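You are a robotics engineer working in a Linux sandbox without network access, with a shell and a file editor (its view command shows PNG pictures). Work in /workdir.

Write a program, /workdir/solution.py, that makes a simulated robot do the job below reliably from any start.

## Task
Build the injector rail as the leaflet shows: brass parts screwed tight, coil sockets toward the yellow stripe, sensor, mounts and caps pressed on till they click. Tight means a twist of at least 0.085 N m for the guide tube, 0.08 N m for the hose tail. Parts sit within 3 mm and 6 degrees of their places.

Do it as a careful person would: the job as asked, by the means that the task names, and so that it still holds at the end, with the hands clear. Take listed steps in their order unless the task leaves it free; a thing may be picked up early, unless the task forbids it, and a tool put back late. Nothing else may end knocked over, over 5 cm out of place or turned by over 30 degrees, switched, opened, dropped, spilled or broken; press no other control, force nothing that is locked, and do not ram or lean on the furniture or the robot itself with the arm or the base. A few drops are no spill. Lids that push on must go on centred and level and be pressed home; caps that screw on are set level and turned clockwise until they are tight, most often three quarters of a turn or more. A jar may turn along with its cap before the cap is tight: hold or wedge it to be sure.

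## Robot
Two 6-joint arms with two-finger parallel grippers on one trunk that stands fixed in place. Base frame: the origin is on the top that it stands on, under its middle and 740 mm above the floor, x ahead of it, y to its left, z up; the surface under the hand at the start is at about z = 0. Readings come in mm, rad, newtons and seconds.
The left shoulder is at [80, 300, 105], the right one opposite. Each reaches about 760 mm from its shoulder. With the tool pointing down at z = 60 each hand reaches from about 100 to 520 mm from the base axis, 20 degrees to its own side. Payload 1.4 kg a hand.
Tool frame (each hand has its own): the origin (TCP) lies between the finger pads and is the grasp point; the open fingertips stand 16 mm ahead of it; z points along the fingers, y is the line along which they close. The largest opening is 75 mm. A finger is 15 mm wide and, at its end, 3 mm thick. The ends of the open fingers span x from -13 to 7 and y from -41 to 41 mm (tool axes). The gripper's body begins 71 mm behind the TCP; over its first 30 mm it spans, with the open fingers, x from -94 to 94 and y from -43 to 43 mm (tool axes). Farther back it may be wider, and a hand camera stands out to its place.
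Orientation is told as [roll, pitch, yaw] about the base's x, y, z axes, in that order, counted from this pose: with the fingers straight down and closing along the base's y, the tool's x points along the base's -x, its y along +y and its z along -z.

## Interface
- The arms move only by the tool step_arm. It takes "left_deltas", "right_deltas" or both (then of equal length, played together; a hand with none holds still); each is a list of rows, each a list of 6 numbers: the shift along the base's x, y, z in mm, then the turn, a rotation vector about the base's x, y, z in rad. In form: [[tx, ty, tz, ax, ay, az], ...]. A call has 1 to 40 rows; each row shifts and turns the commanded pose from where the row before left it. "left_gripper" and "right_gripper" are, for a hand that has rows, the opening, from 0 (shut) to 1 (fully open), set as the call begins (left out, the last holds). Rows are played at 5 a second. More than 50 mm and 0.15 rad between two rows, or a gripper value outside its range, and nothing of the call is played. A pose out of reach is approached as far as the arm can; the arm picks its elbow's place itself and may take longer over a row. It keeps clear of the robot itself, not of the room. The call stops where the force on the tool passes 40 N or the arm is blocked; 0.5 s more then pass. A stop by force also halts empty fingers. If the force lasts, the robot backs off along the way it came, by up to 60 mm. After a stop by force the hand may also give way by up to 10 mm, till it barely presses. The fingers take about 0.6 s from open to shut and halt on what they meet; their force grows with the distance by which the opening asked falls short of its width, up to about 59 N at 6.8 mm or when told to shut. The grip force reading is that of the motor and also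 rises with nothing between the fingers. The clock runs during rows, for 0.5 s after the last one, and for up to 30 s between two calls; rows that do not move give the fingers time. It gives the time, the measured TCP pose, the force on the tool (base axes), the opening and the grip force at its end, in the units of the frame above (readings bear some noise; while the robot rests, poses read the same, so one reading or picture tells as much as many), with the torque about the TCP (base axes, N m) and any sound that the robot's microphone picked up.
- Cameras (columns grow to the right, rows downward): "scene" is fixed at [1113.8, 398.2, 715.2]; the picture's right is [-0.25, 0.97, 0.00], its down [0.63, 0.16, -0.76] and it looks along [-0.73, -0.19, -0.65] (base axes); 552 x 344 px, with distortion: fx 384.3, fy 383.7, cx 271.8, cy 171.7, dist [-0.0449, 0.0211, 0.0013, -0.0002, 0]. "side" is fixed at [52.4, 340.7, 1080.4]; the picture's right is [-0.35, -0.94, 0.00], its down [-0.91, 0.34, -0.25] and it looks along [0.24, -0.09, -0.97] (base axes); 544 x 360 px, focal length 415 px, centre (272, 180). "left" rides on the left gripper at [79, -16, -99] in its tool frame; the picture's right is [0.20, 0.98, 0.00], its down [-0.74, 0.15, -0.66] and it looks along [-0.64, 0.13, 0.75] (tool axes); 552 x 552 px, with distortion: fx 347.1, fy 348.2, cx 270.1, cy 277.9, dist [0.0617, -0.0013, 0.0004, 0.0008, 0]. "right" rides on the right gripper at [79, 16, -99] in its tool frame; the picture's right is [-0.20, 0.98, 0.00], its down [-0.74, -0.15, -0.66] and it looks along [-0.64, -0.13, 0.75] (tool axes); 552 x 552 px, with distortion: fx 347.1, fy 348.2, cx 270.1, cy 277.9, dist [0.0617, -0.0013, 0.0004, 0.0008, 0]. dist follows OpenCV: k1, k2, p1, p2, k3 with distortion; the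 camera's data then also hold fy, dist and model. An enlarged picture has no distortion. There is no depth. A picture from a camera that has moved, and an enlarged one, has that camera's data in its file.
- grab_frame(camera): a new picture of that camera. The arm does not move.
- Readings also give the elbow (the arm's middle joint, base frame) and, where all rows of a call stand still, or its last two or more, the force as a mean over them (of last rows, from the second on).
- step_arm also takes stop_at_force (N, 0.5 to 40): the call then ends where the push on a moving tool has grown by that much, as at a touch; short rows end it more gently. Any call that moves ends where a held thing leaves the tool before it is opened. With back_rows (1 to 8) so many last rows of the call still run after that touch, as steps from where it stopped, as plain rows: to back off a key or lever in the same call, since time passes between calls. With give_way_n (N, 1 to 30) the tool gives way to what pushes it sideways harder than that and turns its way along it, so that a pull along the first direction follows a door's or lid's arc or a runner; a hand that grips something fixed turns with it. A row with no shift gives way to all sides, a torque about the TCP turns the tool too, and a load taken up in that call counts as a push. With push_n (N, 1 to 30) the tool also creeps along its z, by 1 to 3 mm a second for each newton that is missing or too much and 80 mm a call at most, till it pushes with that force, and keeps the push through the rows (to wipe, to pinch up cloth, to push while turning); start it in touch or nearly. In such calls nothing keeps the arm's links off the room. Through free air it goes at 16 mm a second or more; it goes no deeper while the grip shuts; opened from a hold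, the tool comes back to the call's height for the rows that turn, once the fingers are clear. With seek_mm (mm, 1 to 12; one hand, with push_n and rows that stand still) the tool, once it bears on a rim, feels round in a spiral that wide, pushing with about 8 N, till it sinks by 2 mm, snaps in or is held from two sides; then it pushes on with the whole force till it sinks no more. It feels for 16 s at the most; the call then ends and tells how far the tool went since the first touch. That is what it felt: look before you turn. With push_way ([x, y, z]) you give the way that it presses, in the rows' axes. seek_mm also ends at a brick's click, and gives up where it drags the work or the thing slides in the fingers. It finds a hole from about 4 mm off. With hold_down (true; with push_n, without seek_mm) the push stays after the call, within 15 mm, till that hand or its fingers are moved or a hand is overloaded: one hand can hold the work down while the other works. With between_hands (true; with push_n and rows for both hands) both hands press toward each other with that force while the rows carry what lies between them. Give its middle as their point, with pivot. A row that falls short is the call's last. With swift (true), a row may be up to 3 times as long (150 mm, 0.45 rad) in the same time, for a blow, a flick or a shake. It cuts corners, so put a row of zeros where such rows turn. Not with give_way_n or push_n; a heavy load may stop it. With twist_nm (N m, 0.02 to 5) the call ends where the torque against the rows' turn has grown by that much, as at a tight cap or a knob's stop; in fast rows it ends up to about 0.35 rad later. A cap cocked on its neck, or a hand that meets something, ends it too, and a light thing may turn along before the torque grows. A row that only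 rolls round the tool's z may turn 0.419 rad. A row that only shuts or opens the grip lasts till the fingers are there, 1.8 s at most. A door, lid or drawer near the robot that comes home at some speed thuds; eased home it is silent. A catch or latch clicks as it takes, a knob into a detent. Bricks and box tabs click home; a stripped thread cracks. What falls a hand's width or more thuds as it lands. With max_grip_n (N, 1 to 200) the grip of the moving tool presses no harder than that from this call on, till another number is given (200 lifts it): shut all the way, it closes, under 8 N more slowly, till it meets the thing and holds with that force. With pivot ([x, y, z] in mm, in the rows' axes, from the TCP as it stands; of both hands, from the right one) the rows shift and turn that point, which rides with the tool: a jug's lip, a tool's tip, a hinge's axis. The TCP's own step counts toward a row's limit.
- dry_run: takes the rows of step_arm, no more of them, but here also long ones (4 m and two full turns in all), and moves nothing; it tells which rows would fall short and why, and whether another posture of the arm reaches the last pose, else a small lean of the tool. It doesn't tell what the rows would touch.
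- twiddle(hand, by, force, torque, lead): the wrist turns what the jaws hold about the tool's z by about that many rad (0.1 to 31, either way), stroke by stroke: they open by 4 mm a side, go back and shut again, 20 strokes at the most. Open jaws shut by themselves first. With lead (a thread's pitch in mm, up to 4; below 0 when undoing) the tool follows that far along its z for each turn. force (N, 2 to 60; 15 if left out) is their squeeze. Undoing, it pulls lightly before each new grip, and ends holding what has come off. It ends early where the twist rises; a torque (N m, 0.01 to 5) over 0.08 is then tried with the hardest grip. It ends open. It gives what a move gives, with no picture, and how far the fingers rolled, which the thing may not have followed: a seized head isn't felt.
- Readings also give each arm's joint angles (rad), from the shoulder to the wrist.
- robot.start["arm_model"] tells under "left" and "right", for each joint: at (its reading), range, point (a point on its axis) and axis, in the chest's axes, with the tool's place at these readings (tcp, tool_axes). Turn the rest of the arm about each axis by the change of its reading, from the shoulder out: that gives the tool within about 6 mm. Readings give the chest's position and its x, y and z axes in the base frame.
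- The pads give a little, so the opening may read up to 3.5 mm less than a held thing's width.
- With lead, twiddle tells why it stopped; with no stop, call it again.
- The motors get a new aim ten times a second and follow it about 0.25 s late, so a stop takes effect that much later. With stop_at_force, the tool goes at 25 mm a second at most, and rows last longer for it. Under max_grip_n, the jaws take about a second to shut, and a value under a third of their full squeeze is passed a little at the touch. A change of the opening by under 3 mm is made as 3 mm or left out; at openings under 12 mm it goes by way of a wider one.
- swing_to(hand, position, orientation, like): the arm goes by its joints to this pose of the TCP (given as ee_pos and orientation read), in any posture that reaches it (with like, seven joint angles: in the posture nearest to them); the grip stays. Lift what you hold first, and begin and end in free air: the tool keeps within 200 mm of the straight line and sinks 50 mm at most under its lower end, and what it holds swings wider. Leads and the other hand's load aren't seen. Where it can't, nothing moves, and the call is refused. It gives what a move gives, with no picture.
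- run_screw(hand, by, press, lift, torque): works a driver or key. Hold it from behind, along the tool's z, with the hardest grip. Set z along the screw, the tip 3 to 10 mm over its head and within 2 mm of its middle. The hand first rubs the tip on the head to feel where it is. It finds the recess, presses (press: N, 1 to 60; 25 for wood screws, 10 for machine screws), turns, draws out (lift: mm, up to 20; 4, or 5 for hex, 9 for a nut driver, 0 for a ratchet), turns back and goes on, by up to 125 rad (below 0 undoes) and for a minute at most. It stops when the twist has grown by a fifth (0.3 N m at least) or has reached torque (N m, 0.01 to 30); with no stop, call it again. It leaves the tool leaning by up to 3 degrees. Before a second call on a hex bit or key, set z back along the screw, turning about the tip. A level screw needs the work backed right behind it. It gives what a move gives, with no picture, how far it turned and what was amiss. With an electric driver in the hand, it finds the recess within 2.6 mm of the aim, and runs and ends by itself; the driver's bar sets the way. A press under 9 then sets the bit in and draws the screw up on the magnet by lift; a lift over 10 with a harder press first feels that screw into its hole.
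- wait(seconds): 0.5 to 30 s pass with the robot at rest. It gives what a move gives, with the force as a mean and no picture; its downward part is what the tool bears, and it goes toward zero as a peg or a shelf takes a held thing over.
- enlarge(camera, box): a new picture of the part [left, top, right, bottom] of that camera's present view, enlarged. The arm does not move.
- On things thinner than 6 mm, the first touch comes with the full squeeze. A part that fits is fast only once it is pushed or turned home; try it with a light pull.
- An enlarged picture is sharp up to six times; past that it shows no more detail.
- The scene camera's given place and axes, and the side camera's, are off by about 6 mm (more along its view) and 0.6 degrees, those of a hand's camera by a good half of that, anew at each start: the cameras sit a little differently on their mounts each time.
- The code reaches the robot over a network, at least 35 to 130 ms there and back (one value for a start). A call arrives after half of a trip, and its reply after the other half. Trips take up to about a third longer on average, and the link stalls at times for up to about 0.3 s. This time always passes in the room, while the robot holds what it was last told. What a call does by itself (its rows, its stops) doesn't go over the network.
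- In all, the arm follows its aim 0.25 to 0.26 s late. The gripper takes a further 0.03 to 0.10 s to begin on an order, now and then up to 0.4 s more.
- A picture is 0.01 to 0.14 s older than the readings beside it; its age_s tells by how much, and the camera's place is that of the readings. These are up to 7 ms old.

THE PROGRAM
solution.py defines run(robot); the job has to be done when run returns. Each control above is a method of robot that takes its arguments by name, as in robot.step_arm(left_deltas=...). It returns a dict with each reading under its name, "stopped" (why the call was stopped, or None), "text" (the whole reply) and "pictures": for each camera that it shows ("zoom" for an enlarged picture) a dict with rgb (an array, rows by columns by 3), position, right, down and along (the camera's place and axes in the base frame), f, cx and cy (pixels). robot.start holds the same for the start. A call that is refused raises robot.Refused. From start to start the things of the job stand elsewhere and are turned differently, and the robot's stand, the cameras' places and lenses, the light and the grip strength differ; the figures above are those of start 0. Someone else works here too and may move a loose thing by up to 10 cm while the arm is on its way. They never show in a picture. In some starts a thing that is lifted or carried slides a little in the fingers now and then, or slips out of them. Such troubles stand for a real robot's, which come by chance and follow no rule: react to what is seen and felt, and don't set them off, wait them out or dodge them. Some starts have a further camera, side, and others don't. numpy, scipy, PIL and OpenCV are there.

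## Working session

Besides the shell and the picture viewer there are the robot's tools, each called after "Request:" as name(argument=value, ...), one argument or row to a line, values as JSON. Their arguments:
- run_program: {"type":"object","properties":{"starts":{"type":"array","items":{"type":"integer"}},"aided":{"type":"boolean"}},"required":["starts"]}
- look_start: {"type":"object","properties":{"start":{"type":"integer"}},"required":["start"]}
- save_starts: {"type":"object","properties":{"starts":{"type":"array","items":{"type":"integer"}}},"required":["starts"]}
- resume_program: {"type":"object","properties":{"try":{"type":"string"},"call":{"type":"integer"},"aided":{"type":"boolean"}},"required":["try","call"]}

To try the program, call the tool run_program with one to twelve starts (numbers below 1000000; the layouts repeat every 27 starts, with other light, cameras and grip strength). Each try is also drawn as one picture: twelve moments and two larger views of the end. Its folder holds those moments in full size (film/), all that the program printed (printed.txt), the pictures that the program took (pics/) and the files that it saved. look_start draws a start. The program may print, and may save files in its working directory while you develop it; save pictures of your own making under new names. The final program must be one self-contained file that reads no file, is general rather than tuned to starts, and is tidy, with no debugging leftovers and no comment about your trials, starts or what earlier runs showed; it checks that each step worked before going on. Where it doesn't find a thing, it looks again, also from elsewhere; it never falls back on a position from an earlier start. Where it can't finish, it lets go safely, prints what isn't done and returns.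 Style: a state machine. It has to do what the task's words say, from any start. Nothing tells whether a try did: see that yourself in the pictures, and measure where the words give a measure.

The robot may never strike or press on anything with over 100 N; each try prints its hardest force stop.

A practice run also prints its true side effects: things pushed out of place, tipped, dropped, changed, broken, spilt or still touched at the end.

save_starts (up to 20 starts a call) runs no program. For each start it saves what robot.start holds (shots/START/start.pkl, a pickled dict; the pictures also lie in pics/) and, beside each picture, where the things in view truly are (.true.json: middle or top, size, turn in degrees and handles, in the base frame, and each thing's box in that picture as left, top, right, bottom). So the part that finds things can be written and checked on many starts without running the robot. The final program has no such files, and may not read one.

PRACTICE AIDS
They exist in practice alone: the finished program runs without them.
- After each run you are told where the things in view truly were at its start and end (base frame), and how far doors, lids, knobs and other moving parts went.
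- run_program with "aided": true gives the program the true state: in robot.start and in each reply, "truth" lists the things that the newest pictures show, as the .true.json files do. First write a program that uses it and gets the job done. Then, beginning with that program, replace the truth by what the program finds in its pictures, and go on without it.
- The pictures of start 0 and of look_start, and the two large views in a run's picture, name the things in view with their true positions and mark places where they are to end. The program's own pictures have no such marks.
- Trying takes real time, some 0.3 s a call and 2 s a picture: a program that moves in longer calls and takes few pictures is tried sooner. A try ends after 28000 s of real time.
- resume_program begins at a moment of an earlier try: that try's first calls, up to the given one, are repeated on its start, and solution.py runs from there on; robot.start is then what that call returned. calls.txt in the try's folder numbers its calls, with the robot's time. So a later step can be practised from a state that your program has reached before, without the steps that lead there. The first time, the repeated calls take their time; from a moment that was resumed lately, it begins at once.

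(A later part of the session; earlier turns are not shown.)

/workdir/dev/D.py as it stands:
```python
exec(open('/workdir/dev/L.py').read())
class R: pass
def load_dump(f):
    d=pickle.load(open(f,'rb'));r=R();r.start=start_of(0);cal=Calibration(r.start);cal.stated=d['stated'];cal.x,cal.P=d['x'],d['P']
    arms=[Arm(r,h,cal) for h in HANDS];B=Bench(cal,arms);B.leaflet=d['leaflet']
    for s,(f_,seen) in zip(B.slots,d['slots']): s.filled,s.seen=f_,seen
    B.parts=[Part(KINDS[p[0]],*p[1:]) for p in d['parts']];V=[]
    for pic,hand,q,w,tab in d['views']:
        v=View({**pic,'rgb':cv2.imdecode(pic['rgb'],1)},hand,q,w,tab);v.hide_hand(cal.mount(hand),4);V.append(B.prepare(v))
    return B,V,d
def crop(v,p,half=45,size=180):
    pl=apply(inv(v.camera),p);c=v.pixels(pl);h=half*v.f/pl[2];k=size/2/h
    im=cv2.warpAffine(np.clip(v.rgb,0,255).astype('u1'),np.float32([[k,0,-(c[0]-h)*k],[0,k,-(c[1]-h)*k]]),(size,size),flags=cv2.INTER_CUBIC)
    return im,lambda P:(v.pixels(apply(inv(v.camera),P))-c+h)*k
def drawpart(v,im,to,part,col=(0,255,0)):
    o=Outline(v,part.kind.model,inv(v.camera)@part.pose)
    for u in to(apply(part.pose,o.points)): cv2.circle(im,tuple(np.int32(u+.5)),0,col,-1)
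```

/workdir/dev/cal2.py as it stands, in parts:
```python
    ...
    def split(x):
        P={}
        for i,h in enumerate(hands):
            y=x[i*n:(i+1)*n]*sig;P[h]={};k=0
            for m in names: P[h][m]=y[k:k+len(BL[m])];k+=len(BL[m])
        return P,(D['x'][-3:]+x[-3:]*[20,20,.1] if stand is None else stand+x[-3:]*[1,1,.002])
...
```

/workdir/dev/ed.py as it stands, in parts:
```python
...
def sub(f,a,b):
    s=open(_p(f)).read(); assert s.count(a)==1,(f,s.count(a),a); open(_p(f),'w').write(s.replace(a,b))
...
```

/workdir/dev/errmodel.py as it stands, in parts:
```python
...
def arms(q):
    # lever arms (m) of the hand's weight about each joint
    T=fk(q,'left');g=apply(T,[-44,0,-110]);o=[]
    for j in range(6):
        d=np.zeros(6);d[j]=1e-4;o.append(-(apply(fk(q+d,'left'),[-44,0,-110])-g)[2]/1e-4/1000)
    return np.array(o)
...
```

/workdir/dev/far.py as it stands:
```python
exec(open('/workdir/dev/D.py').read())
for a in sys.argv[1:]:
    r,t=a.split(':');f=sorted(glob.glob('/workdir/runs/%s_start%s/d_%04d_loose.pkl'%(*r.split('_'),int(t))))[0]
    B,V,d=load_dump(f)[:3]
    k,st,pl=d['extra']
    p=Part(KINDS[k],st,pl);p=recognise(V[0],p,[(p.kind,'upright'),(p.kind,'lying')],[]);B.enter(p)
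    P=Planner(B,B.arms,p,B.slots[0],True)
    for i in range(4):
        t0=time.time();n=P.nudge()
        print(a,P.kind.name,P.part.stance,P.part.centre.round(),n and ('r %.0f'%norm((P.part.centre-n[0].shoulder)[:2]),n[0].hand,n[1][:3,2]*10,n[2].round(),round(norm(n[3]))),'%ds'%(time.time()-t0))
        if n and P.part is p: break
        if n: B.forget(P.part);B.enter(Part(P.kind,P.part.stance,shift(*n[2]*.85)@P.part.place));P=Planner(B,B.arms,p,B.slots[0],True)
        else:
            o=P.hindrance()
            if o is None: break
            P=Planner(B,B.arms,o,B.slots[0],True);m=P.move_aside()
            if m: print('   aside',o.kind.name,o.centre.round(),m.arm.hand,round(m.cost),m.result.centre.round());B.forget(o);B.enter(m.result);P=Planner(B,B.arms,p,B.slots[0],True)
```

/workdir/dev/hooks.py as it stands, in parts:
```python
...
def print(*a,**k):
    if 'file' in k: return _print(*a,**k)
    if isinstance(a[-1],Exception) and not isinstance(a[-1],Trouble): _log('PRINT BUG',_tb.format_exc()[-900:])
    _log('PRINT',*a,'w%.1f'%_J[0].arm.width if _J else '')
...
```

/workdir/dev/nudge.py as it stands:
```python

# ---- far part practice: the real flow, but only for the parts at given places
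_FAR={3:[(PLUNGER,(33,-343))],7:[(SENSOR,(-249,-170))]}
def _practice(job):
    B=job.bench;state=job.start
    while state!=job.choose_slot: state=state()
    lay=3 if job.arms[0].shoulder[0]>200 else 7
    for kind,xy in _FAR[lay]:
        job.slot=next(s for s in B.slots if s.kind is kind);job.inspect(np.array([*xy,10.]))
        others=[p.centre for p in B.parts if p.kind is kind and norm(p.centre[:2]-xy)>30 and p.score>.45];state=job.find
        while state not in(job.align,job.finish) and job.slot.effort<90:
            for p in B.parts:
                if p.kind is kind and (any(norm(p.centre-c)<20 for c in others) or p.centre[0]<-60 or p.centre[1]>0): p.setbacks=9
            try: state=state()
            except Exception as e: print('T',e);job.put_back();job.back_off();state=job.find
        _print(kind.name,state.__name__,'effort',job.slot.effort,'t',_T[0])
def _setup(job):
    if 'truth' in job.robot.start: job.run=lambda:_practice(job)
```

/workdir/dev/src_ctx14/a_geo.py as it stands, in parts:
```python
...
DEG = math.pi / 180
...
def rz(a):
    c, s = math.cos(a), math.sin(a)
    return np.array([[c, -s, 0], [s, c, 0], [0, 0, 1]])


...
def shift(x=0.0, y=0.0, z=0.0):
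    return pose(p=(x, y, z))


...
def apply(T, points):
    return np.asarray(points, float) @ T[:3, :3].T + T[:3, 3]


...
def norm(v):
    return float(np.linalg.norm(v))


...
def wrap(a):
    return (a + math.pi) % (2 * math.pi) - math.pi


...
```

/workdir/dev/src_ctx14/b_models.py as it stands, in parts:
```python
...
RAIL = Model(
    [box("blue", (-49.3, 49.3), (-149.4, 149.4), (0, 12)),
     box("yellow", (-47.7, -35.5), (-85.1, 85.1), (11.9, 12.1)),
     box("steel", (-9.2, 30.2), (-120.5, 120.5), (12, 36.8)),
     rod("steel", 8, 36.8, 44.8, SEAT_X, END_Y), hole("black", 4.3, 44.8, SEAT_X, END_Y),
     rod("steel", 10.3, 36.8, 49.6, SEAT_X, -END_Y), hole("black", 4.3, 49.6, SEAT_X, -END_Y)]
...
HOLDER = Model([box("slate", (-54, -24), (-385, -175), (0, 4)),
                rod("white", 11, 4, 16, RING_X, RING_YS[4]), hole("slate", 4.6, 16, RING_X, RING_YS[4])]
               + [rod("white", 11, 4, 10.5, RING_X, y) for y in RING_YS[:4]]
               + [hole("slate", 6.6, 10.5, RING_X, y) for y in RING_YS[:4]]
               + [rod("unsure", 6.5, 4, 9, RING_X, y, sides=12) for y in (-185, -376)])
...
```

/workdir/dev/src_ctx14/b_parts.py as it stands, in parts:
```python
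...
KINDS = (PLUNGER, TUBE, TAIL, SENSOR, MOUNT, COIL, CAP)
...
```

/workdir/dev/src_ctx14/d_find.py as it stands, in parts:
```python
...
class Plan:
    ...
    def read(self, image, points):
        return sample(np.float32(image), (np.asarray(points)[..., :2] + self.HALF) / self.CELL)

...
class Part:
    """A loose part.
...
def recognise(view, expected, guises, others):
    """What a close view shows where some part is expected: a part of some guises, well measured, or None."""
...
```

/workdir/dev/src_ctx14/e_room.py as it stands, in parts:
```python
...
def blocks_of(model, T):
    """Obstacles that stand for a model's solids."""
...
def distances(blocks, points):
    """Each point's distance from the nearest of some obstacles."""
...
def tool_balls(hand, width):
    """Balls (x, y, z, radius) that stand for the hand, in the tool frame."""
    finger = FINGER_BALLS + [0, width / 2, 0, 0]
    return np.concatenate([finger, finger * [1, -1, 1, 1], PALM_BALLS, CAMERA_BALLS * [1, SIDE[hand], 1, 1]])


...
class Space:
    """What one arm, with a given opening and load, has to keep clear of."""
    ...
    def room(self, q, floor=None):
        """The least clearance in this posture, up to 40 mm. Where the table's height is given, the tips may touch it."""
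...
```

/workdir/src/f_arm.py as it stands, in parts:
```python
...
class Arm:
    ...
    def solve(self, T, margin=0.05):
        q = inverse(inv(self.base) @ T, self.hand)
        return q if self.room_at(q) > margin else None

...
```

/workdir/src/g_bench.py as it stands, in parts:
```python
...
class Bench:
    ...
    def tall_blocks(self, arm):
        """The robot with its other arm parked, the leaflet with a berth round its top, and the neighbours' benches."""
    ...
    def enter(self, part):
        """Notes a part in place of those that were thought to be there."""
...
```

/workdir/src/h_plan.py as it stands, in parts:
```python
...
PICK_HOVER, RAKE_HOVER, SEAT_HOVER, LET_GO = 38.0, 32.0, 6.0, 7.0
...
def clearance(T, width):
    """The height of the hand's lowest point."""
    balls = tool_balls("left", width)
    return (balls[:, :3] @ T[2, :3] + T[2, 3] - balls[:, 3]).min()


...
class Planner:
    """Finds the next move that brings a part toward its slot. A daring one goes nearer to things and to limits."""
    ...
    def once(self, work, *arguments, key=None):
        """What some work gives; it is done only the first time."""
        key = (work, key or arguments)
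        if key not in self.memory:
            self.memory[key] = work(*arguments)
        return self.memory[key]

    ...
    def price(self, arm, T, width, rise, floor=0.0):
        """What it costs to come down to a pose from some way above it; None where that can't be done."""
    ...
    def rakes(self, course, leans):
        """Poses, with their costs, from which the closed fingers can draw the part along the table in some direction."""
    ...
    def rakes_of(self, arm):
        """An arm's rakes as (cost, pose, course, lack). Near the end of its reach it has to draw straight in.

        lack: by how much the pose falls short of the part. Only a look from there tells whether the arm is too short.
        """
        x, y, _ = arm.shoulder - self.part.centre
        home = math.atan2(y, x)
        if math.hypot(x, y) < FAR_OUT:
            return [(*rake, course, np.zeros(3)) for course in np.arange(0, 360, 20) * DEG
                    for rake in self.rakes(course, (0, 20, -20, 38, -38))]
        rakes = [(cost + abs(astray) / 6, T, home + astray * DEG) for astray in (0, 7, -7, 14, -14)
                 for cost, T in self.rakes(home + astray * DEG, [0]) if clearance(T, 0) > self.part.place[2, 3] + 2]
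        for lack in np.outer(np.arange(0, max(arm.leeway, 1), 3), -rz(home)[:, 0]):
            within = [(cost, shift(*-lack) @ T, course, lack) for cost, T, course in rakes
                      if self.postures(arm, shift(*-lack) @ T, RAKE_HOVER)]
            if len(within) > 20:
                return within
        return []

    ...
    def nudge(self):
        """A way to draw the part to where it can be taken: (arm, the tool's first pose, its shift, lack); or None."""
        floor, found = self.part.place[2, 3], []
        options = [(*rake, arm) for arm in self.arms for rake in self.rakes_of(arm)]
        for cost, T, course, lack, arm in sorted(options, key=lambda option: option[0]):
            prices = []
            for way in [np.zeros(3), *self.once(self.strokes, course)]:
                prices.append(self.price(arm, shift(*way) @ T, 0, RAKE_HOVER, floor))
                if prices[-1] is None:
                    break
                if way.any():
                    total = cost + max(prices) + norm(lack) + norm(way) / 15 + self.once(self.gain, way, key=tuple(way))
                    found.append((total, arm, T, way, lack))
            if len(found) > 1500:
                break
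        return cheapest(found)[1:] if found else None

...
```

Request:
run_program(
  starts=[192,219,273,300,327],
  aided=true,
)

```text
start 192: the program ran to its end; ended at 589 s after 313 calls; force stops 0; side effects: none; picture: runs/044_start192/film.png
truly, at the start (base frame, mm): plunger middle [557.0, -221.0, 13.0], turned -95.0 degrees; injector coil middle [174.0, 228.0, 14.0], turned 94.0 degrees; plunger middle [304.0, -142.0, 13.0], turned 97.0 degrees; injector coil middle [420.0, 165.0, 14.0], turned 163.0 degrees; plunger middle [490.0, -128.0, 13.0], turned 68.0 degrees; injector coil middle [230.0, 99.0, 14.0], turned 178.0 degrees; plunger middle [769.0, -39.0, 13.0], turned -108.0 degrees; injector coil middle [191.0, 16.0, 14.0], turned 142.0 degrees; guide tube middle [427.0, 95.0, 10.0], turned -14.0 degrees; coil cap middle [301.0, 75.0, 8.0], turned -39.0 degrees; guide tube middle [257.0, 185.0, 10.0], turned 58.0 degrees; coil cap middle [714.0, -43.0, 8.0], turned 1.0 degrees; guide tube middle [323.0, -93.0, 10.0], turned -32.0 degrees; coil cap middle [396.0, -129.0, 8.0], turned -171.0 degrees; guide tube middle [169.0, -67.0, 10.0], turned 81.0 degrees; coil cap middle [687.0, 147.0, 8.0], turned 66.0 degrees
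truly, at the end (base frame, mm): plunger middle [557.0, -221.0, 13.0], turned -95.0 degrees; injector coil middle [174.0, 228.0, 14.0], turned 94.0 degrees; plunger middle [304.0, -142.0, 13.0], turned 97.0 degrees; injector coil middle [420.0, 165.0, 14.0], turned 163.0 degrees; plunger middle [490.0, -128.0, 13.0], turned 68.0 degrees; injector coil middle [230.0, 99.0, 14.0], turned 178.0 degrees; plunger middle [769.0, -39.0, 13.0], turned -108.0 degrees; injector coil middle [191.0, 16.0, 14.0], turned 142.0 degrees; guide tube middle [427.0, 95.0, 10.0], turned -14.0 degrees; coil cap middle [301.0, 75.0, 8.0], turned -39.0 degrees; guide tube middle [257.0, 185.0, 10.0], turned 58.0 degrees; coil cap middle [714.0, -43.0, 8.0], turned 1.0 degrees; guide tube middle [323.0, -93.0, 10.0], turned -32.0 degrees; coil cap middle [396.0, -129.0, 8.0], turned -171.0 degrees; guide tube middle [169.0, -67.0, 10.0], turned 81.0 degrees; coil cap middle [687.0, 147.0, 8.0], turned 66.0 degrees
plunger g effort 90.19999999999995 t 587.2
t 587 .................... effort 90 cpu 183

start 219: the program ran to its end; ended at 597 s after 335 calls; force stops 0; side effects: none; picture: runs/044_start219/film.png
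truly, at the start (base frame, mm): plunger middle [557.0, -221.0, 13.0], turned -95.0 degrees; injector coil middle [174.0, 228.0, 14.0], turned 94.0 degrees; plunger middle [304.0, -142.0, 13.0], turned 97.0 degrees; injector coil middle [420.0, 165.0, 14.0], turned 163.0 degrees; plunger middle [490.0, -128.0, 13.0], turned 68.0 degrees; injector coil middle [230.0, 99.0, 14.0], turned 178.0 degrees; plunger middle [769.0, -39.0, 13.0], turned -108.0 degrees; injector coil middle [191.0, 16.0, 14.0], turned 142.0 degrees; guide tube middle [427.0, 95.0, 10.0], turned -14.0 degrees; coil cap middle [301.0, 75.0, 8.0], turned -39.0 degrees; guide tube middle [257.0, 185.0, 10.0], turned 58.0 degrees; coil cap middle [714.0, -43.0, 8.0], turned 1.0 degrees; guide tube middle [323.0, -93.0, 10.0], turned -32.0 degrees; coil cap middle [396.0, -129.0, 8.0], turned -171.0 degrees; guide tube middle [169.0, -67.0, 10.0], turned 81.0 degrees; coil cap middle [687.0, 147.0, 8.0], turned 66.0 degrees
truly, at the end (base frame, mm): plunger middle [557.0, -221.0, 13.0], turned -95.0 degrees; injector coil middle [174.0, 228.0, 14.0], turned 94.0 degrees; plunger middle [304.0, -142.0, 13.0], turned 97.0 degrees; injector coil middle [420.0, 165.0, 14.0], turned 163.0 degrees; plunger middle [490.0, -128.0, 13.0], turned 68.0 degrees; injector coil middle [230.0, 99.0, 14.0], turned 178.0 degrees; plunger middle [769.0, -39.0, 13.0], turned -108.0 degrees; injector coil middle [191.0, 16.0, 14.0], turned 142.0 degrees; guide tube middle [427.0, 95.0, 10.0], turned -14.0 degrees; coil cap middle [301.0, 75.0, 8.0], turned -39.0 degrees; guide tube middle [257.0, 185.0, 10.0], turned 58.0 degrees; coil cap middle [714.0, -43.0, 8.0], turned 1.0 degrees; guide tube middle [323.0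, -93.0, 10.0], turned -32.0 degrees; coil cap middle [396.0, -129.0, 8.0], turned -171.0 degrees; guide tube middle [169.0, -67.0, 10.0], turned 81.0 degrees; coil cap middle [687.0, 147.0, 8.0], turned 66.0 degrees
plunger g effort 91.59999999999995 t 595.6
t 595 .................... effort 91 cpu 204

start 273: the program ran to its end; ended at 603 s after 314 calls; force stops 0; side effects: none; picture: runs/044_start273/film.png
truly, at the start (base frame, mm): plunger middle [557.0, -221.0, 13.0], turned -95.0 degrees; injector coil middle [174.0, 228.0, 14.0], turned 94.0 degrees; plunger middle [304.0, -142.0, 13.0], turned 97.0 degrees; injector coil middle [420.0, 165.0, 14.0], turned 163.0 degrees; plunger middle [490.0, -128.0, 13.0], turned 68.0 degrees; injector coil middle [230.0, 99.0, 14.0], turned 178.0 degrees; plunger middle [769.0, -39.0, 13.0], turned -108.0 degrees; injector coil middle [191.0, 16.0, 14.0], turned 142.0 degrees; guide tube middle [427.0, 95.0, 10.0], turned -14.0 degrees; coil cap middle [301.0, 75.0, 8.0], turned -39.0 degrees; guide tube middle [257.0, 185.0, 10.0], turned 58.0 degrees; coil cap middle [714.0, -43.0, 8.0], turned 1.0 degrees; guide tube middle [323.0, -93.0, 10.0], turned -32.0 degrees; coil cap middle [396.0, -129.0, 8.0], turned -171.0 degrees; guide tube middle [169.0, -67.0, 10.0], turned 81.0 degrees; coil cap middle [687.0, 147.0, 8.0], turned 66.0 degrees
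truly, at the end (base frame, mm): plunger middle [557.0, -221.0, 13.0], turned -95.0 degrees; injector coil middle [174.0, 228.0, 14.0], turned 94.0 degrees; plunger middle [304.0, -142.0, 13.0], turned 97.0 degrees; injector coil middle [420.0, 165.0, 14.0], turned 163.0 degrees; plunger middle [490.0, -128.0, 13.0], turned 68.0 degrees; injector coil middle [230.0, 99.0, 14.0], turned 178.0 degrees; plunger middle [769.0, -39.0, 13.0], turned -108.0 degrees; injector coil middle [191.0, 16.0, 14.0], turned 142.0 degrees; guide tube middle [427.0, 95.0, 10.0], turned -14.0 degrees; coil cap middle [301.0, 75.0, 8.0], turned -39.0 degrees; guide tube middle [257.0, 185.0, 10.0], turned 58.0 degrees; coil cap middle [714.0, -43.0, 8.0], turned 1.0 degrees; guide tube middle [323.0, -93.0, 10.0], turned -32.0 degrees; coil cap middle [396.0, -129.0, 8.0], turned -171.0 degrees; guide tube middle [169.0, -67.0, 10.0], turned 81.0 degrees; coil cap middle [687.0, 147.0, 8.0], turned 66.0 degrees
plunger g effort 94.39999999999995 t 602.8
t 602 .................... effort 94 cpu 214

start 300: the program ran to its end; ended at 511 s after 276 calls; force stops 0; side effects: none; picture: runs/044_start300/film.png
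truly, at the start (base frame, mm): plunger middle [557.0, -221.0, 13.0], turned -95.0 degrees; injector coil middle [174.0, 228.0, 14.0], turned 94.0 degrees; plunger middle [304.0, -142.0, 13.0], turned 97.0 degrees; injector coil middle [420.0, 165.0, 14.0], turned 163.0 degrees; plunger middle [490.0, -128.0, 13.0], turned 68.0 degrees; injector coil middle [230.0, 99.0, 14.0], turned 178.0 degrees; plunger middle [769.0, -39.0, 13.0], turned -108.0 degrees; injector coil middle [191.0, 16.0, 14.0], turned 142.0 degrees; guide tube middle [427.0, 95.0, 10.0], turned -14.0 degrees; coil cap middle [301.0, 75.0, 8.0], turned -39.0 degrees; guide tube middle [257.0, 185.0, 10.0], turned 58.0 degrees; coil cap middle [714.0, -43.0, 8.0], turned 1.0 degrees; guide tube middle [323.0, -93.0, 10.0], turned -32.0 degrees; coil cap middle [396.0, -129.0, 8.0], turned -171.0 degrees; guide tube middle [169.0, -67.0, 10.0], turned 81.0 degrees; coil cap middle [687.0, 147.0, 8.0], turned 66.0 degrees
truly, at the end (base frame, mm): plunger middle [557.0, -221.0, 13.0], turned -95.0 degrees; injector coil middle [174.0, 228.0, 14.0], turned 94.0 degrees; plunger middle [304.0, -142.0, 13.0], turned 97.0 degrees; injector coil middle [420.0, 165.0, 14.0], turned 163.0 degrees; plunger middle [490.0, -128.0, 13.0], turned 68.0 degrees; injector coil middle [230.0, 99.0, 14.0], turned 178.0 degrees; plunger middle [769.0, -39.0, 13.0], turned -108.0 degrees; injector coil middle [191.0, 16.0, 14.0], turned 142.0 degrees; guide tube middle [427.0, 95.0, 10.0], turned -14.0 degrees; coil cap middle [301.0, 75.0, 8.0], turned -39.0 degrees; guide tube middle [257.0, 185.0, 10.0], turned 58.0 degrees; coil cap middle [714.0, -43.0, 8.0], turned 1.0 degrees; guide tube middle [323.0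, -93.0, 10.0], turned -32.0 degrees; coil cap middle [396.0, -129.0, 8.0], turned -171.0 degrees; guide tube middle [169.0, -67.0, 10.0], turned 81.0 degrees; coil cap middle [687.0, 147.0, 8.0], turned 66.0 degrees
plunger g effort 91.99999999999994 t 509.3
t 509 .................... effort 91 cpu 206

start 327: the program ran to its end; ended at 575 s after 309 calls; force stops 0; side effects: none; picture: runs/044_start327/film.png
truly, at the start (base frame, mm): plunger middle [557.0, -221.0, 13.0], turned -95.0 degrees; injector coil middle [174.0, 228.0, 14.0], turned 94.0 degrees; plunger middle [304.0, -142.0, 13.0], turned 97.0 degrees; injector coil middle [420.0, 165.0, 14.0], turned 163.0 degrees; plunger middle [490.0, -128.0, 13.0], turned 68.0 degrees; injector coil middle [230.0, 99.0, 14.0], turned 178.0 degrees; plunger middle [769.0, -39.0, 13.0], turned -108.0 degrees; injector coil middle [191.0, 16.0, 14.0], turned 142.0 degrees; guide tube middle [427.0, 95.0, 10.0], turned -14.0 degrees; coil cap middle [301.0, 75.0, 8.0], turned -39.0 degrees; guide tube middle [257.0, 185.0, 10.0], turned 58.0 degrees; coil cap middle [714.0, -43.0, 8.0], turned 1.0 degrees; guide tube middle [323.0, -93.0, 10.0], turned -32.0 degrees; coil cap middle [396.0, -129.0, 8.0], turned -171.0 degrees; guide tube middle [169.0, -67.0, 10.0], turned 81.0 degrees; coil cap middle [687.0, 147.0, 8.0], turned 66.0 degrees
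truly, at the end (base frame, mm): plunger middle [557.0, -221.0, 13.0], turned -95.0 degrees; injector coil middle [174.0, 228.0, 14.0], turned 94.0 degrees; plunger middle [304.0, -142.0, 13.0], turned 97.0 degrees; injector coil middle [420.0, 165.0, 14.0], turned 163.0 degrees; plunger middle [490.0, -128.0, 13.0], turned 68.0 degrees; injector coil middle [230.0, 99.0, 14.0], turned 178.0 degrees; plunger middle [769.0, -39.0, 13.0], turned -108.0 degrees; injector coil middle [191.0, 16.0, 14.0], turned 142.0 degrees; guide tube middle [427.0, 95.0, 10.0], turned -14.0 degrees; coil cap middle [301.0, 75.0, 8.0], turned -39.0 degrees; guide tube middle [257.0, 185.0, 10.0], turned 58.0 degrees; coil cap middle [714.0, -43.0, 8.0], turned 1.0 degrees; guide tube middle [323.0, -93.0, 10.0], turned -32.0 degrees; coil cap middle [396.0, -129.0, 8.0], turned -171.0 degrees; guide tube middle [169.0, -67.0, 10.0], turned 81.0 degrees; coil cap middle [687.0, 147.0, 8.0], turned 66.0 degrees
plunger g effort 90.19999999999995 t 573.2
t 573 .................... effort 90 cpu 183
```

```bash
cd /workdir; cat > /tmp/blk.py <<'E'
exec(open('/workdir/dev/D.py').read())
import collections
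for a in sys.argv[1:]:
    r,t=a.split(':');f=sorted(glob.glob('/workdir/runs/%s_start%s/d_%04d_loose.pkl'%(*r.split('_'),int(t))))[0]
    B,V,d=load_dump(f)[:3]
    k,st,pl=d['extra']
    p=Part(KINDS[k],st,pl);p=recognise(V[0],p,[(p.kind,'upright'),(p.kind,'lying')],[]);B.enter(p)
    P=Planner(B,B.arms,p,B.slots[0],True);arm=B.arms[1]
    print([(o.kind.name[:4],*o.centre[:2].round(),round(o.score,2)) for o in sorted(B.parts,key=lambda o:norm(o.centre-p.centre))[:9]])
    things=[('tall%d'%i,[b]) for i,b in enumerate(B.tall_blocks(arm))]+[('rail',blocks_of(RAIL,np.eye(4))),('holder',blocks_of(HOLDER,np.eye(4)))]+[(o.kind.name[:4]+str(o.centre[:2].round()),blocks_of(o.kind.model,o.pose)) for o in B.parts if o is not p]
    C=collections.Counter()
    for cost,T,course,lack in P.rakes_of(arm):
        out=[]
        for mm in (0,40):
            q=arm.solve(shift(*rz(course)[:,0]*mm)@T,0)
            out.append(tuple(n for n,b in things if Space(arm,b,0).room(q,p.place[2,3])<2)[:4] if q is not None else None)
        C[(round(norm(lack)),int(np.sign(T[2,1])),*out)]+=1
    for c in C.items(): print(c)
E
python /tmp/blk.py 043_192:144 043_192:229 | sed 's/np.float64//g'
```

```text
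[('plun', (34.0), (-350.0), (0.9)), ('cap', (23.0), (-288.0), (0.73)), ('hose', (96.0), (-192.0), (0.91)), ('cap', (202.0), (-239.0), (0.84)), ('plun', (-171.0), (-153.0), (0.59)), ('moun', (103.0), (-72.0), (0.83)), ('sens', (-258.0), (-341.0), (0.77)), ('plun', (-87.0), (-76.0), (0.69)), ('moun', (-151.0), (-73.0), (0.93))]
((15, -1, (), ('holder',)), 5)
((15, 1, ('holder',), ('holder',)), 9)
((15, -1, ('holder',), ('holder',)), 7)
[('plun', (42.0), (-325.0), (0.69)), ('cap', (18.0), (-220.0), (0.83)), ('hose', (97.0), (-193.0), (0.89)), ('hose', (102.0), (-184.0), (0.72)), ('cap', (206.0), (-238.0), (0.8)), ('moun', (103.0), (-72.0), (0.83)), ('plun', (-174.0), (-156.0), (0.7)), ('plun', (-87.0), (-76.0), (0.69)), ('sens', (-257.0), (-338.0), (0.72))]
((24, -1, ('cap[  18. -220.]',), ('holder',)), 16)
((24, 1, ('holder',), ('holder',)), 7)
((24, -1, ('cap[  18. -220.]', 'hose[  97. -193.]'), ('holder',)), 1)
((24, 1, ('holder', 'cap[  18. -220.]'), ('holder',)), 4)
((24, -1, ('holder', 'cap[  18. -220.]'), ('holder',)), 3)
((24, 1, ('holder', 'cap[  18. -220.]'), ('holder', 'cap[  18. -220.]')), 2)
```

```bash
cd /workdir && grep -n -A4 "^RING_X\|^HOLDER\|RING_X, RING" src/b_models.py | head -20; cat >> /tmp/blk.py <<'E'
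    H=blocks_of(HOLDER,np.eye(4));home=math.atan2(*(arm.shoulder-p.centre)[1::-1])
    for cost,T,course,lack in P.rakes_of(arm)[::2]:
        out=[]
        for mm in (0,20,40):
            U=shift(*rz(course)[:,0]*mm)@T;b=tool_balls('right',0);dd=distances(H,apply(U,b[:,:3]))-b[:,3]
            out.append((round(dd.min()),b[dd.argmin()].round().tolist()))
        print(round((course-home)/DEG),'ax %.0f tilt %.0f'%(wrap(math.atan2(-T[1,2],-T[0,2])-home)/DEG,math.acos(-T[2,2])/DEG),int(np.sign(T[2,1])),[o[0] for o in out],out[-1][1])
E
python /tmp/blk.py 043_192:144 043_192:229 | grep -v "^[(\[]"
```

```text
81:RING_X, RING_YS = -38.8, [-205 - 37.8 * i for i in range(5)]
82:HOLDER = Model([box("slate", (-54, -24), (-385, -175), (0, 4)),
83:                rod("white", 11, 4, 16, RING_X, RING_YS[4]), hole("slate", 4.6, 16, RING_X, RING_YS[4])]
84-               + [rod("white", 11, 4, 10.5, RING_X, y) for y in RING_YS[:4]]
85-               + [hole("slate", 6.6, 10.5, RING_X, y) for y in RING_YS[:4]]
86-               + [rod("unsure", 6.5, 4, 9, RING_X, y, sides=12) for y in (-185, -376)])
87-LEAFLET = Model([("unsure", [(x, y, z) for y in (-215, 215) for x, z in ((0, 0), (145, 262), (195, 0))])], spacing=500)
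0 ax 5 tilt 71 -1 [6, 0, -5] [-6.0, 37.0, -68.0, 12.0]
0 ax 10 tilt 71 -1 [2, -4, -7] [-6.0, 37.0, -68.0, 12.0]
7 ax 12 tilt 71 -1 [1, -5, -7] [-6.0, 37.0, -68.0, 12.0]
7 ax 17 tilt 71 -1 [-6, -3, -7] [-6.0, 37.0, -68.0, 12.0]
-7 ax -2 tilt 71 1 [-7, -4, -7] [-31.0, -37.0, -68.0, 12.0]
-7 ax 3 tilt 71 -1 [7, 2, 0] [-6.0, 37.0, -68.0, 12.0]
14 ax 14 tilt 71 -1 [-1, -4, -7] [-6.0, 37.0, -68.0, 12.0]
14 ax 9 tilt 71 -1 [4, -4, -7] [-6.0, 37.0, -68.0, 12.0]
-14 ax -14 tilt 68 1 [-2, -1, 0] [-31.0, -37.0, -68.0, 12.0]
-14 ax -9 tilt 71 1 [-7, -7, -7] [-31.0, -37.0, -68.0, 12.0]
-14 ax -4 tilt 71 1 [-7, -6, -7] [-31.0, -37.0, -68.0, 12.0]
0 ax 5 tilt 62 -1 [12, 6, -3] [-6.0, 37.0, -68.0, 12.0]
0 ax 10 tilt 62 -1 [7, 1, -5] [-6.0, 37.0, -68.0, 12.0]
7 ax 7 tilt 62 -1 [13, 4, -5] [-6.0, 37.0, -68.0, 12.0]
7 ax 12 tilt 62 -1 [7, -1, -5] [-6.0, 37.0, -68.0, 12.0]
7 ax 2 tilt 62 -1 [18, 8, -1] [-6.0, 37.0, -68.0, 12.0]
7 ax 17 tilt 62 -1 [2, -4, -4] [-6.0, 37.0, -68.0, 12.0]
-7 ax -7 tilt 62 1 [-3, -4, -4] [-31.0, -37.0, -68.0, 12.0]
-7 ax -12 tilt 62 1 [-6, -7, -7] [-31.0, -37.0, -68.0, 12.0]
-7 ax 3 tilt 62 -1 [13, 7, 1] [-6.0, 37.0, -68.0, 12.0]
14 ax 14 tilt 62 -1 [7, -4, -5] [-6.0, 37.0, -68.0, 12.0]
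14 ax 19 tilt 62 -1 [3, -7, -6] [-31.0, 37.0, -68.0, 12.0]
14 ax 9 tilt 62 -1 [12, 2, -6] [-6.0, 37.0, -68.0, 12.0]
14 ax 24 tilt 62 -1 [0, -7, -7] [-31.0, 37.0, -68.0, 12.0]
-14 ax -14 tilt 62 1 [-7, -7, -6] [-31.0, -37.0, -68.0, 12.0]
-14 ax -9 tilt 62 1 [-2, -7, -7] [-31.0, -37.0, -68.0, 12.0]
-14 ax -19 tilt 62 1 [-7, -6, -7] [-57.0, -37.0, -68.0, 12.0]
-14 ax -4 tilt 62 1 [-4, -4, -4] [-31.0, -37.0, -68.0, 12.0]
```

```bash
cd /workdir && python - <<'E'
exec(open('dev/ed.py').read())
sub('h_plan.py','astray * DEG, [0])','astray * DEG, (0, 12, -12))')
sub('h_plan.py','if len(within) > 20:','if len(within) > 50:')
sub('h_plan.py','''        rakes = [(cost + abs(astray) / 6, T, home + astray * DEG) for astray in (0, 7, -7, 14, -14)
                 for cost, T in self.rakes(home + astray * DEG, (0, 12, -12)) if clearance(T, 0) > self.part.place[2, 3] + 2]
''','''        rakes = [(2 * cost + 10 * abs(course - home), T, course) for course in home + np.arange(-14, 15, 7) * DEG
                 for cost, T in self.rakes(course, (0, 12, -12)) if clearance(T, 0) > self.part.place[2, 3] + 2]
''')
sub('h_plan.py','''            prices = []
            for way in [np.zeros(3), *self.once(self.strokes, course)]:
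                prices.append(self.price(arm, shift(*way) @ T, 0, RAKE_HOVER, floor))
                if prices[-1] is None:
                    break
                if way.any():
''','''            prices = []
            for way in [-lack, *self.once(self.strokes, course)]:
                prices.append(self.price(arm, shift(*way + lack) @ T, 0, RAKE_HOVER, floor))
                if prices[-1] is None:
                    break
                if len(prices) > 1:
''')
E
python dev/far.py 043_219:140 043_219:177 043_219:244 043_192:144 043_192:176 043_192:229; ls runs/044_start{273,300,327}/d_01[3-6]*loose*
```

```text
043_219:140 plunger upright [  34. -347.   11.] ('r 775', 'right', array([ 4.24, -8.45, -3.26]), array([-18.,  36.,   0.]), 15) 2s
043_219:177 plunger upright [  35. -345.   12.] ('r 785', 'left', array([-0.73, -9.43, -3.26]), array([ 3., 40.,  0.]), 24) 2s
043_219:244 plunger lying [  60. -328.    6.] ('r 761', 'left', array([-0.47, -8.82, -4.69]), array([ 2., 40.,  0.]), 24) 1s
043_192:144 plunger upright [  34. -350.   11.] ('r 778', 'right', array([ 4.22, -8.46, -3.26]), array([-18.,  36.,   0.]), 18) 2s
043_192:176 plunger lying [  49. -322.    6.] ('r 758', 'left', array([-3.74, -8.  , -4.69]), array([17., 36.,  0.]), 24) 1s
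043_192:229 plunger lying [  42. -325.    6.] None 1s
   aside cap [  18. -220.    8.] right 20 [-200.   20.    8.]
043_192:229 plunger lying [  42. -325.    6.] ('r 760', 'right', array([ 5.05, -7.24, -4.69]), array([-23.,  33.,   0.]), 24) 1s
runs/044_start273/d_0146_loose.pkl
runs/044_start273/d_0162_loose.pkl
runs/044_start300/d_0132_loose.pkl
runs/044_start300/d_0139_loose.pkl
runs/044_start327/d_0133_loose.pkl
runs/044_start327/d_0149_loose.pkl
```

```bash
cd /workdir && python dev/far.py 044_273:146 044_273:162 044_300:132 044_300:139 044_327:133 044_327:149; cat src/*.py dev/hooks.py dev/nudge.py > solution.py && python -c "import solution"
```

```text
044_273:146 plunger upright [  35. -344.   11.] ('r 783', 'left', array([-0.72, -9.24, -3.75]), array([ 3., 40.,  0.]), 21) 2s
044_273:162 hose tail lying [  97. -191.    9.] ('r 618', 'left', array([-3.21, -5.57, -7.66]), array([ 60., 104.,   0.]), 0) 12s
044_300:132 plunger upright [  31. -348.   10.] ('r 788', 'left', array([-1.11, -9.39, -3.26]), array([ 24., 117.,   0.]), 27) 3s
044_300:139 plunger upright [  31. -347.    9.] ('r 787', 'left', array([-5.78, -7.48, -3.26]), array([ 65., 101.,   0.]), 27) 3s
044_327:133 plunger upright [  36. -345.   10.] ('r 785', 'left', array([-0.74, -9.43, -3.26]), array([ 3., 40.,  0.]), 24) 2s
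044_327:149 hose tail lying [  95. -191.    8.] ('r 620', 'left', array([-3.21, -5.57, -7.66]), array([ 60., 104.,   0.]), 0) 12s
```

```bash
cd /workdir && sed -i 's/^    P=Planner(B,B.arms,p,B.slots\[0\],True)$/    B.arms[0].leeway=10;P=Planner(B,B.arms,p,B.slots[0],True)/' dev/far.py && python dev/far.py 044_273:146 044_300:132 044_300:139 044_327:133 043_219:177 043_219:244 043_192:176;  python /tmp/blk.py 044_300:139 044_327:133 | sed 's/np.float64//g' | grep "^(("
```

```text
044_273:146 plunger upright [  35. -344.   11.] None 1s
044_273:146 cap upright [  21. -287.    8.] ('r 717', 'right', array([ 2.91, -7.66, -5.74]), array([-28.,  75.,   0.]), 0) 3s
044_273:146 plunger upright [  35. -344.   11.] None 1s
   aside cap [  -4. -223.    8.] right 15 [-200.   20.    8.]
044_273:146 plunger upright [  35. -344.   11.] ('r 775', 'right', array([ 1.11, -9.24, -3.66]), array([-14.,  38.,   0.]), 15) 1s
044_300:132 plunger upright [  31. -348.   10.] None 0s
044_300:132 cap upright [  20. -288.    8.] ('r 705', 'right', array([ 1.98, -7.4 , -6.43]), array([-17.,  98.,   0.]), 0) 10s
044_300:132 plunger upright [  31. -348.   10.] None 0s
   aside cap [   5. -204.    8.] right 11 [-220.  120.    8.]
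044_300:132 plunger upright [  31. -348.   10.] ('r 763', 'right', array([ 4.07, -8.56, -3.18]), array([-13.,  59.,   0.]), 3) 1s
044_300:139 plunger upright [  31. -347.    9.] None 0s
044_300:139 cap upright [  24. -288.    8.] ('r 707', 'right', array([ 4.7 , -6.99, -5.39]), array([-10.,  59.,   0.]), 0) 10s
044_300:139 plunger upright [  31. -347.    9.] None 0s
   aside cap [  16. -238.    8.] right 16 [-220.  120.    8.]
044_300:139 plunger upright [  31. -347.    9.] ('r 763', 'right', array([ 4.8 , -8.17, -3.18]), array([-9., 39.,  0.]), 0) 0s
044_327:133 plunger upright [  36. -345.   10.] None 1s
044_327:133 cap upright [  21. -288.    8.] ('r 716', 'right', array([ 2.9 , -7.66, -5.74]), array([-28.,  75.,   0.]), 0) 3s
044_327:133 plunger upright [  36. -345.   10.] None 1s
   aside cap [  -3. -224.    8.] right 15 [-200.   20.    8.]
044_327:133 plunger upright [  36. -345.   10.] ('r 773', 'right', array([ 4.25, -8.45, -3.26]), array([-18.,  36.,   0.]), 12) 1s
043_219:177 plunger upright [  35. -345.   12.] None 1s
043_219:177 cap upright [  67. -182.    8.] ('r 621', 'left', array([ 2.88, -6.32, -7.2 ]), array([17., 98.,  0.]), 0) 14s
043_219:177 plunger upright [  35. -345.   12.] None 1s
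   aside cap [  15. -232.    8.] right 17 [-200.   20.    8.]
043_219:177 plunger upright [  35. -345.   12.] ('r 774', 'right', array([ 4.69, -8.21, -3.26]), array([-14.,  38.,   0.]), 12) 1s
043_219:244 plunger lying [  60. -328.    6.] None 1s
043_192:176 plunger lying [  49. -322.    6.] None 1s
043_192:176 cap upright [  27. -280.    8.] ('r 713', 'right', array([ 1.42, -8.07, -5.74]), array([-10.,  59.,   0.]), 0) 6s
043_192:176 plunger lying [  49. -322.    6.] None 1s
   aside cap [  18. -230.    8.] right 18 [-200.   20.    8.]
043_192:176 plunger lying [  49. -322.    6.] ('r 760', 'right', array([ 5.13, -7.19, -4.69]), array([-23.,  33.,   0.]), 24) 1s
((0, 1, ('holder', 'cap[  24. -288.]'), ('holder',)), 13)
((0, 1, ('holder',), ('holder',)), 11)
((0, -1, ('cap[  24. -288.]',), ()), 1)
((0, -1, (), ('holder',)), 11)
((0, -1, ('cap[  24. -288.]',), ('holder',)), 5)
((0, -1, ('holder',), ('holder',)), 11)
((12, 1, ('holder',), ('holder',)), 35)
((12, 1, ('holder',), ()), 1)
((12, -1, (), ()), 3)
((12, 1, ('holder', 'cap[  21. -288.]'), ('holder',)), 2)
((12, -1, (), ('holder',)), 26)
((12, -1, ('holder',), ('holder',)), 16)
```

Request:
run_program(
  starts=[192,219,273,300],
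  aided=true,
)

```text
start 192: the program ran to its end; ended at 526 s after 285 calls; force stops 0; side effects: ir plunger is still touched; picture: runs/045_start192/film.png
truly, at the start (base frame, mm): plunger middle [557.0, -221.0, 13.0], turned -95.0 degrees; injector coil middle [174.0, 228.0, 14.0], turned 94.0 degrees; plunger middle [304.0, -142.0, 13.0], turned 97.0 degrees; injector coil middle [420.0, 165.0, 14.0], turned 163.0 degrees; plunger middle [490.0, -128.0, 13.0], turned 68.0 degrees; injector coil middle [230.0, 99.0, 14.0], turned 178.0 degrees; plunger middle [769.0, -39.0, 13.0], turned -108.0 degrees; injector coil middle [191.0, 16.0, 14.0], turned 142.0 degrees; guide tube middle [427.0, 95.0, 10.0], turned -14.0 degrees; coil cap middle [301.0, 75.0, 8.0], turned -39.0 degrees; guide tube middle [257.0, 185.0, 10.0], turned 58.0 degrees; coil cap middle [714.0, -43.0, 8.0], turned 1.0 degrees; guide tube middle [323.0, -93.0, 10.0], turned -32.0 degrees; coil cap middle [396.0, -129.0, 8.0], turned -171.0 degrees; guide tube middle [169.0, -67.0, 10.0], turned 81.0 degrees; coil cap middle [687.0, 147.0, 8.0], turned 66.0 degrees
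truly, at the end (base frame, mm): plunger middle [557.0, -221.0, 13.0], turned -95.0 degrees; injector coil middle [174.0, 228.0, 14.0], turned 94.0 degrees; plunger middle [304.0, -142.0, 13.0], turned 97.0 degrees; injector coil middle [420.0, 165.0, 14.0], turned 163.0 degrees; plunger middle [490.0, -128.0, 13.0], turned 68.0 degrees; injector coil middle [230.0, 99.0, 14.0], turned 178.0 degrees; plunger middle [115.0, 65.0, 43.0], turned -143.0 degrees; injector coil middle [191.0, 16.0, 14.0], turned 142.0 degrees; guide tube middle [427.0, 95.0, 10.0], turned -14.0 degrees; coil cap middle [301.0, 75.0, 8.0], turned -39.0 degrees; guide tube middle [257.0, 185.0, 10.0], turned 58.0 degrees; coil cap middle [382.0, -225.0, 8.0], turned -25.0 degrees; guide tube middle [323.0, -93.0, 10.0], turned -32.0 degrees; coil cap middle [396.0, -129.0, 8.0], turned -171.0 degrees; guide tube middle [169.0, -67.0, 10.0], turned 81.0 degrees; coil cap middle [687.0, 147.0, 8.0], turned 66.0 degrees
plunger g effort 26.500000000000007 t 525.5
t 525 .................... effort 26 cpu 118

start 219: the program ran to its end; ended at 1101 s after 535 calls; force stops 0; side effects: ir plunger is still touched; picture: runs/045_start219/film.png
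truly, at the start (base frame, mm): plunger middle [557.0, -221.0, 13.0], turned -95.0 degrees; injector coil middle [174.0, 228.0, 14.0], turned 94.0 degrees; plunger middle [304.0, -142.0, 13.0], turned 97.0 degrees; injector coil middle [420.0, 165.0, 14.0], turned 163.0 degrees; plunger middle [490.0, -128.0, 13.0], turned 68.0 degrees; injector coil middle [230.0, 99.0, 14.0], turned 178.0 degrees; plunger middle [769.0, -39.0, 13.0], turned -108.0 degrees; injector coil middle [191.0, 16.0, 14.0], turned 142.0 degrees; guide tube middle [427.0, 95.0, 10.0], turned -14.0 degrees; coil cap middle [301.0, 75.0, 8.0], turned -39.0 degrees; guide tube middle [257.0, 185.0, 10.0], turned 58.0 degrees; coil cap middle [714.0, -43.0, 8.0], turned 1.0 degrees; guide tube middle [323.0, -93.0, 10.0], turned -32.0 degrees; coil cap middle [396.0, -129.0, 8.0], turned -171.0 degrees; guide tube middle [169.0, -67.0, 10.0], turned 81.0 degrees; coil cap middle [687.0, 147.0, 8.0], turned 66.0 degrees
truly, at the end (base frame, mm): plunger middle [557.0, -221.0, 13.0], turned -95.0 degrees; injector coil middle [174.0, 228.0, 14.0], turned 94.0 degrees; plunger middle [304.0, -142.0, 13.0], turned 97.0 degrees; injector coil middle [420.0, 165.0, 14.0], turned 163.0 degrees; plunger middle [490.0, -128.0, 13.0], turned 68.0 degrees; injector coil middle [230.0, 99.0, 14.0], turned 178.0 degrees; plunger middle [120.0, 87.0, 47.0], turned -40.0 degrees; injector coil middle [191.0, 16.0, 14.0], turned 142.0 degrees; guide tube middle [427.0, 95.0, 10.0], turned -14.0 degrees; coil cap middle [301.0, 75.0, 8.0], turned -39.0 degrees; guide tube middle [257.0, 185.0, 10.0], turned 58.0 degrees; coil cap middle [382.0, -225.0, 8.0], turned 57.0 degrees; guide tube middle [323.0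, -93.0, 10.0], turned -32.0 degrees; coil cap middle [396.0, -129.0, 8.0], turned -171.0 degrees; guide tube middle [169.0, -67.0, 10.0], turned 81.0 degrees; coil cap middle [687.0, 147.0, 8.0], turned 66.0 degrees
plunger g effort 63.899999999999935 t 1100.6
t 1100 .................... effort 63 cpu 352

start 273: the program ran to its end; ended at 596 s after 314 calls; force stops 0; side effects: ir plunger is still touched; picture: runs/045_start273/film.png
truly, at the start (base frame, mm): plunger middle [557.0, -221.0, 13.0], turned -95.0 degrees; injector coil middle [174.0, 228.0, 14.0], turned 94.0 degrees; plunger middle [304.0, -142.0, 13.0], turned 97.0 degrees; injector coil middle [420.0, 165.0, 14.0], turned 163.0 degrees; plunger middle [490.0, -128.0, 13.0], turned 68.0 degrees; injector coil middle [230.0, 99.0, 14.0], turned 178.0 degrees; plunger middle [769.0, -39.0, 13.0], turned -108.0 degrees; injector coil middle [191.0, 16.0, 14.0], turned 142.0 degrees; guide tube middle [427.0, 95.0, 10.0], turned -14.0 degrees; coil cap middle [301.0, 75.0, 8.0], turned -39.0 degrees; guide tube middle [257.0, 185.0, 10.0], turned 58.0 degrees; coil cap middle [714.0, -43.0, 8.0], turned 1.0 degrees; guide tube middle [323.0, -93.0, 10.0], turned -32.0 degrees; coil cap middle [396.0, -129.0, 8.0], turned -171.0 degrees; guide tube middle [169.0, -67.0, 10.0], turned 81.0 degrees; coil cap middle [687.0, 147.0, 8.0], turned 66.0 degrees
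truly, at the end (base frame, mm): plunger middle [557.0, -221.0, 13.0], turned -95.0 degrees; injector coil middle [174.0, 228.0, 14.0], turned 94.0 degrees; plunger middle [304.0, -142.0, 13.0], turned 97.0 degrees; injector coil middle [420.0, 165.0, 14.0], turned 163.0 degrees; plunger middle [490.0, -128.0, 13.0], turned 68.0 degrees; injector coil middle [230.0, 99.0, 14.0], turned 178.0 degrees; plunger middle [229.0, -148.0, 48.0], turned 114.0 degrees; injector coil middle [191.0, 16.0, 14.0], turned 142.0 degrees; guide tube middle [427.0, 95.0, 10.0], turned -14.0 degrees; coil cap middle [301.0, 75.0, 8.0], turned -39.0 degrees; guide tube middle [257.0, 185.0, 10.0], turned 58.0 degrees; coil cap middle [381.0, -227.0, 8.0], turned 36.0 degrees; guide tube middle [323.0, -93.0, 10.0], turned -32.0 degrees; coil cap middle [396.0, -129.0, 8.0], turned -171.0 degrees; guide tube middle [169.0, -67.0, 10.0], turned 81.0 degrees; coil cap middle [687.0, 147.0, 8.0], turned 66.0 degrees
plunger g effort 42.79999999999999 t 596.0
t 596 .................... effort 42 cpu 170

start 300: the program ran to its end; ended at 631 s after 344 calls; force stops 1, the hardest at 40 N; side effects: ir plunger is still touched; picture: runs/045_start300/film.png
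truly, at the start (base frame, mm): plunger middle [557.0, -221.0, 13.0], turned -95.0 degrees; injector coil middle [174.0, 228.0, 14.0], turned 94.0 degrees; plunger middle [304.0, -142.0, 13.0], turned 97.0 degrees; injector coil middle [420.0, 165.0, 14.0], turned 163.0 degrees; plunger middle [490.0, -128.0, 13.0], turned 68.0 degrees; injector coil middle [230.0, 99.0, 14.0], turned 178.0 degrees; plunger middle [769.0, -39.0, 13.0], turned -108.0 degrees; injector coil middle [191.0, 16.0, 14.0], turned 142.0 degrees; guide tube middle [427.0, 95.0, 10.0], turned -14.0 degrees; coil cap middle [301.0, 75.0, 8.0], turned -39.0 degrees; guide tube middle [257.0, 185.0, 10.0], turned 58.0 degrees; coil cap middle [714.0, -43.0, 8.0], turned 1.0 degrees; guide tube middle [323.0, -93.0, 10.0], turned -32.0 degrees; coil cap middle [396.0, -129.0, 8.0], turned -171.0 degrees; guide tube middle [169.0, -67.0, 10.0], turned 81.0 degrees; coil cap middle [687.0, 147.0, 8.0], turned 66.0 degrees
truly, at the end (base frame, mm): plunger middle [557.0, -221.0, 13.0], turned -95.0 degrees; injector coil middle [174.0, 228.0, 14.0], turned 94.0 degrees; plunger middle [304.0, -142.0, 13.0], turned 97.0 degrees; injector coil middle [420.0, 165.0, 14.0], turned 163.0 degrees; plunger middle [490.0, -128.0, 13.0], turned 68.0 degrees; injector coil middle [232.0, 95.0, 14.0], turned 176.0 degrees; plunger middle [121.0, 88.0, 47.0], turned -84.0 degrees; injector coil middle [191.0, 16.0, 14.0], turned 142.0 degrees; guide tube middle [427.0, 95.0, 10.0], turned -14.0 degrees; coil cap middle [301.0, 75.0, 8.0], turned -39.0 degrees; guide tube middle [257.0, 185.0, 10.0], turned 58.0 degrees; coil cap middle [377.0, -226.0, 8.0], turned -25.0 degrees; guide tube middle [323.0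, -93.0, 10.0], turned -32.0 degrees; coil cap middle [396.0, -129.0, 8.0], turned -171.0 degrees; guide tube middle [169.0, -67.0, 10.0], turned 81.0 degrees; coil cap middle [687.0, 147.0, 8.0], turned 66.0 degrees
plunger g effort 43.89999999999999 t 631.0
t 631 .................... effort 43 cpu 154
```

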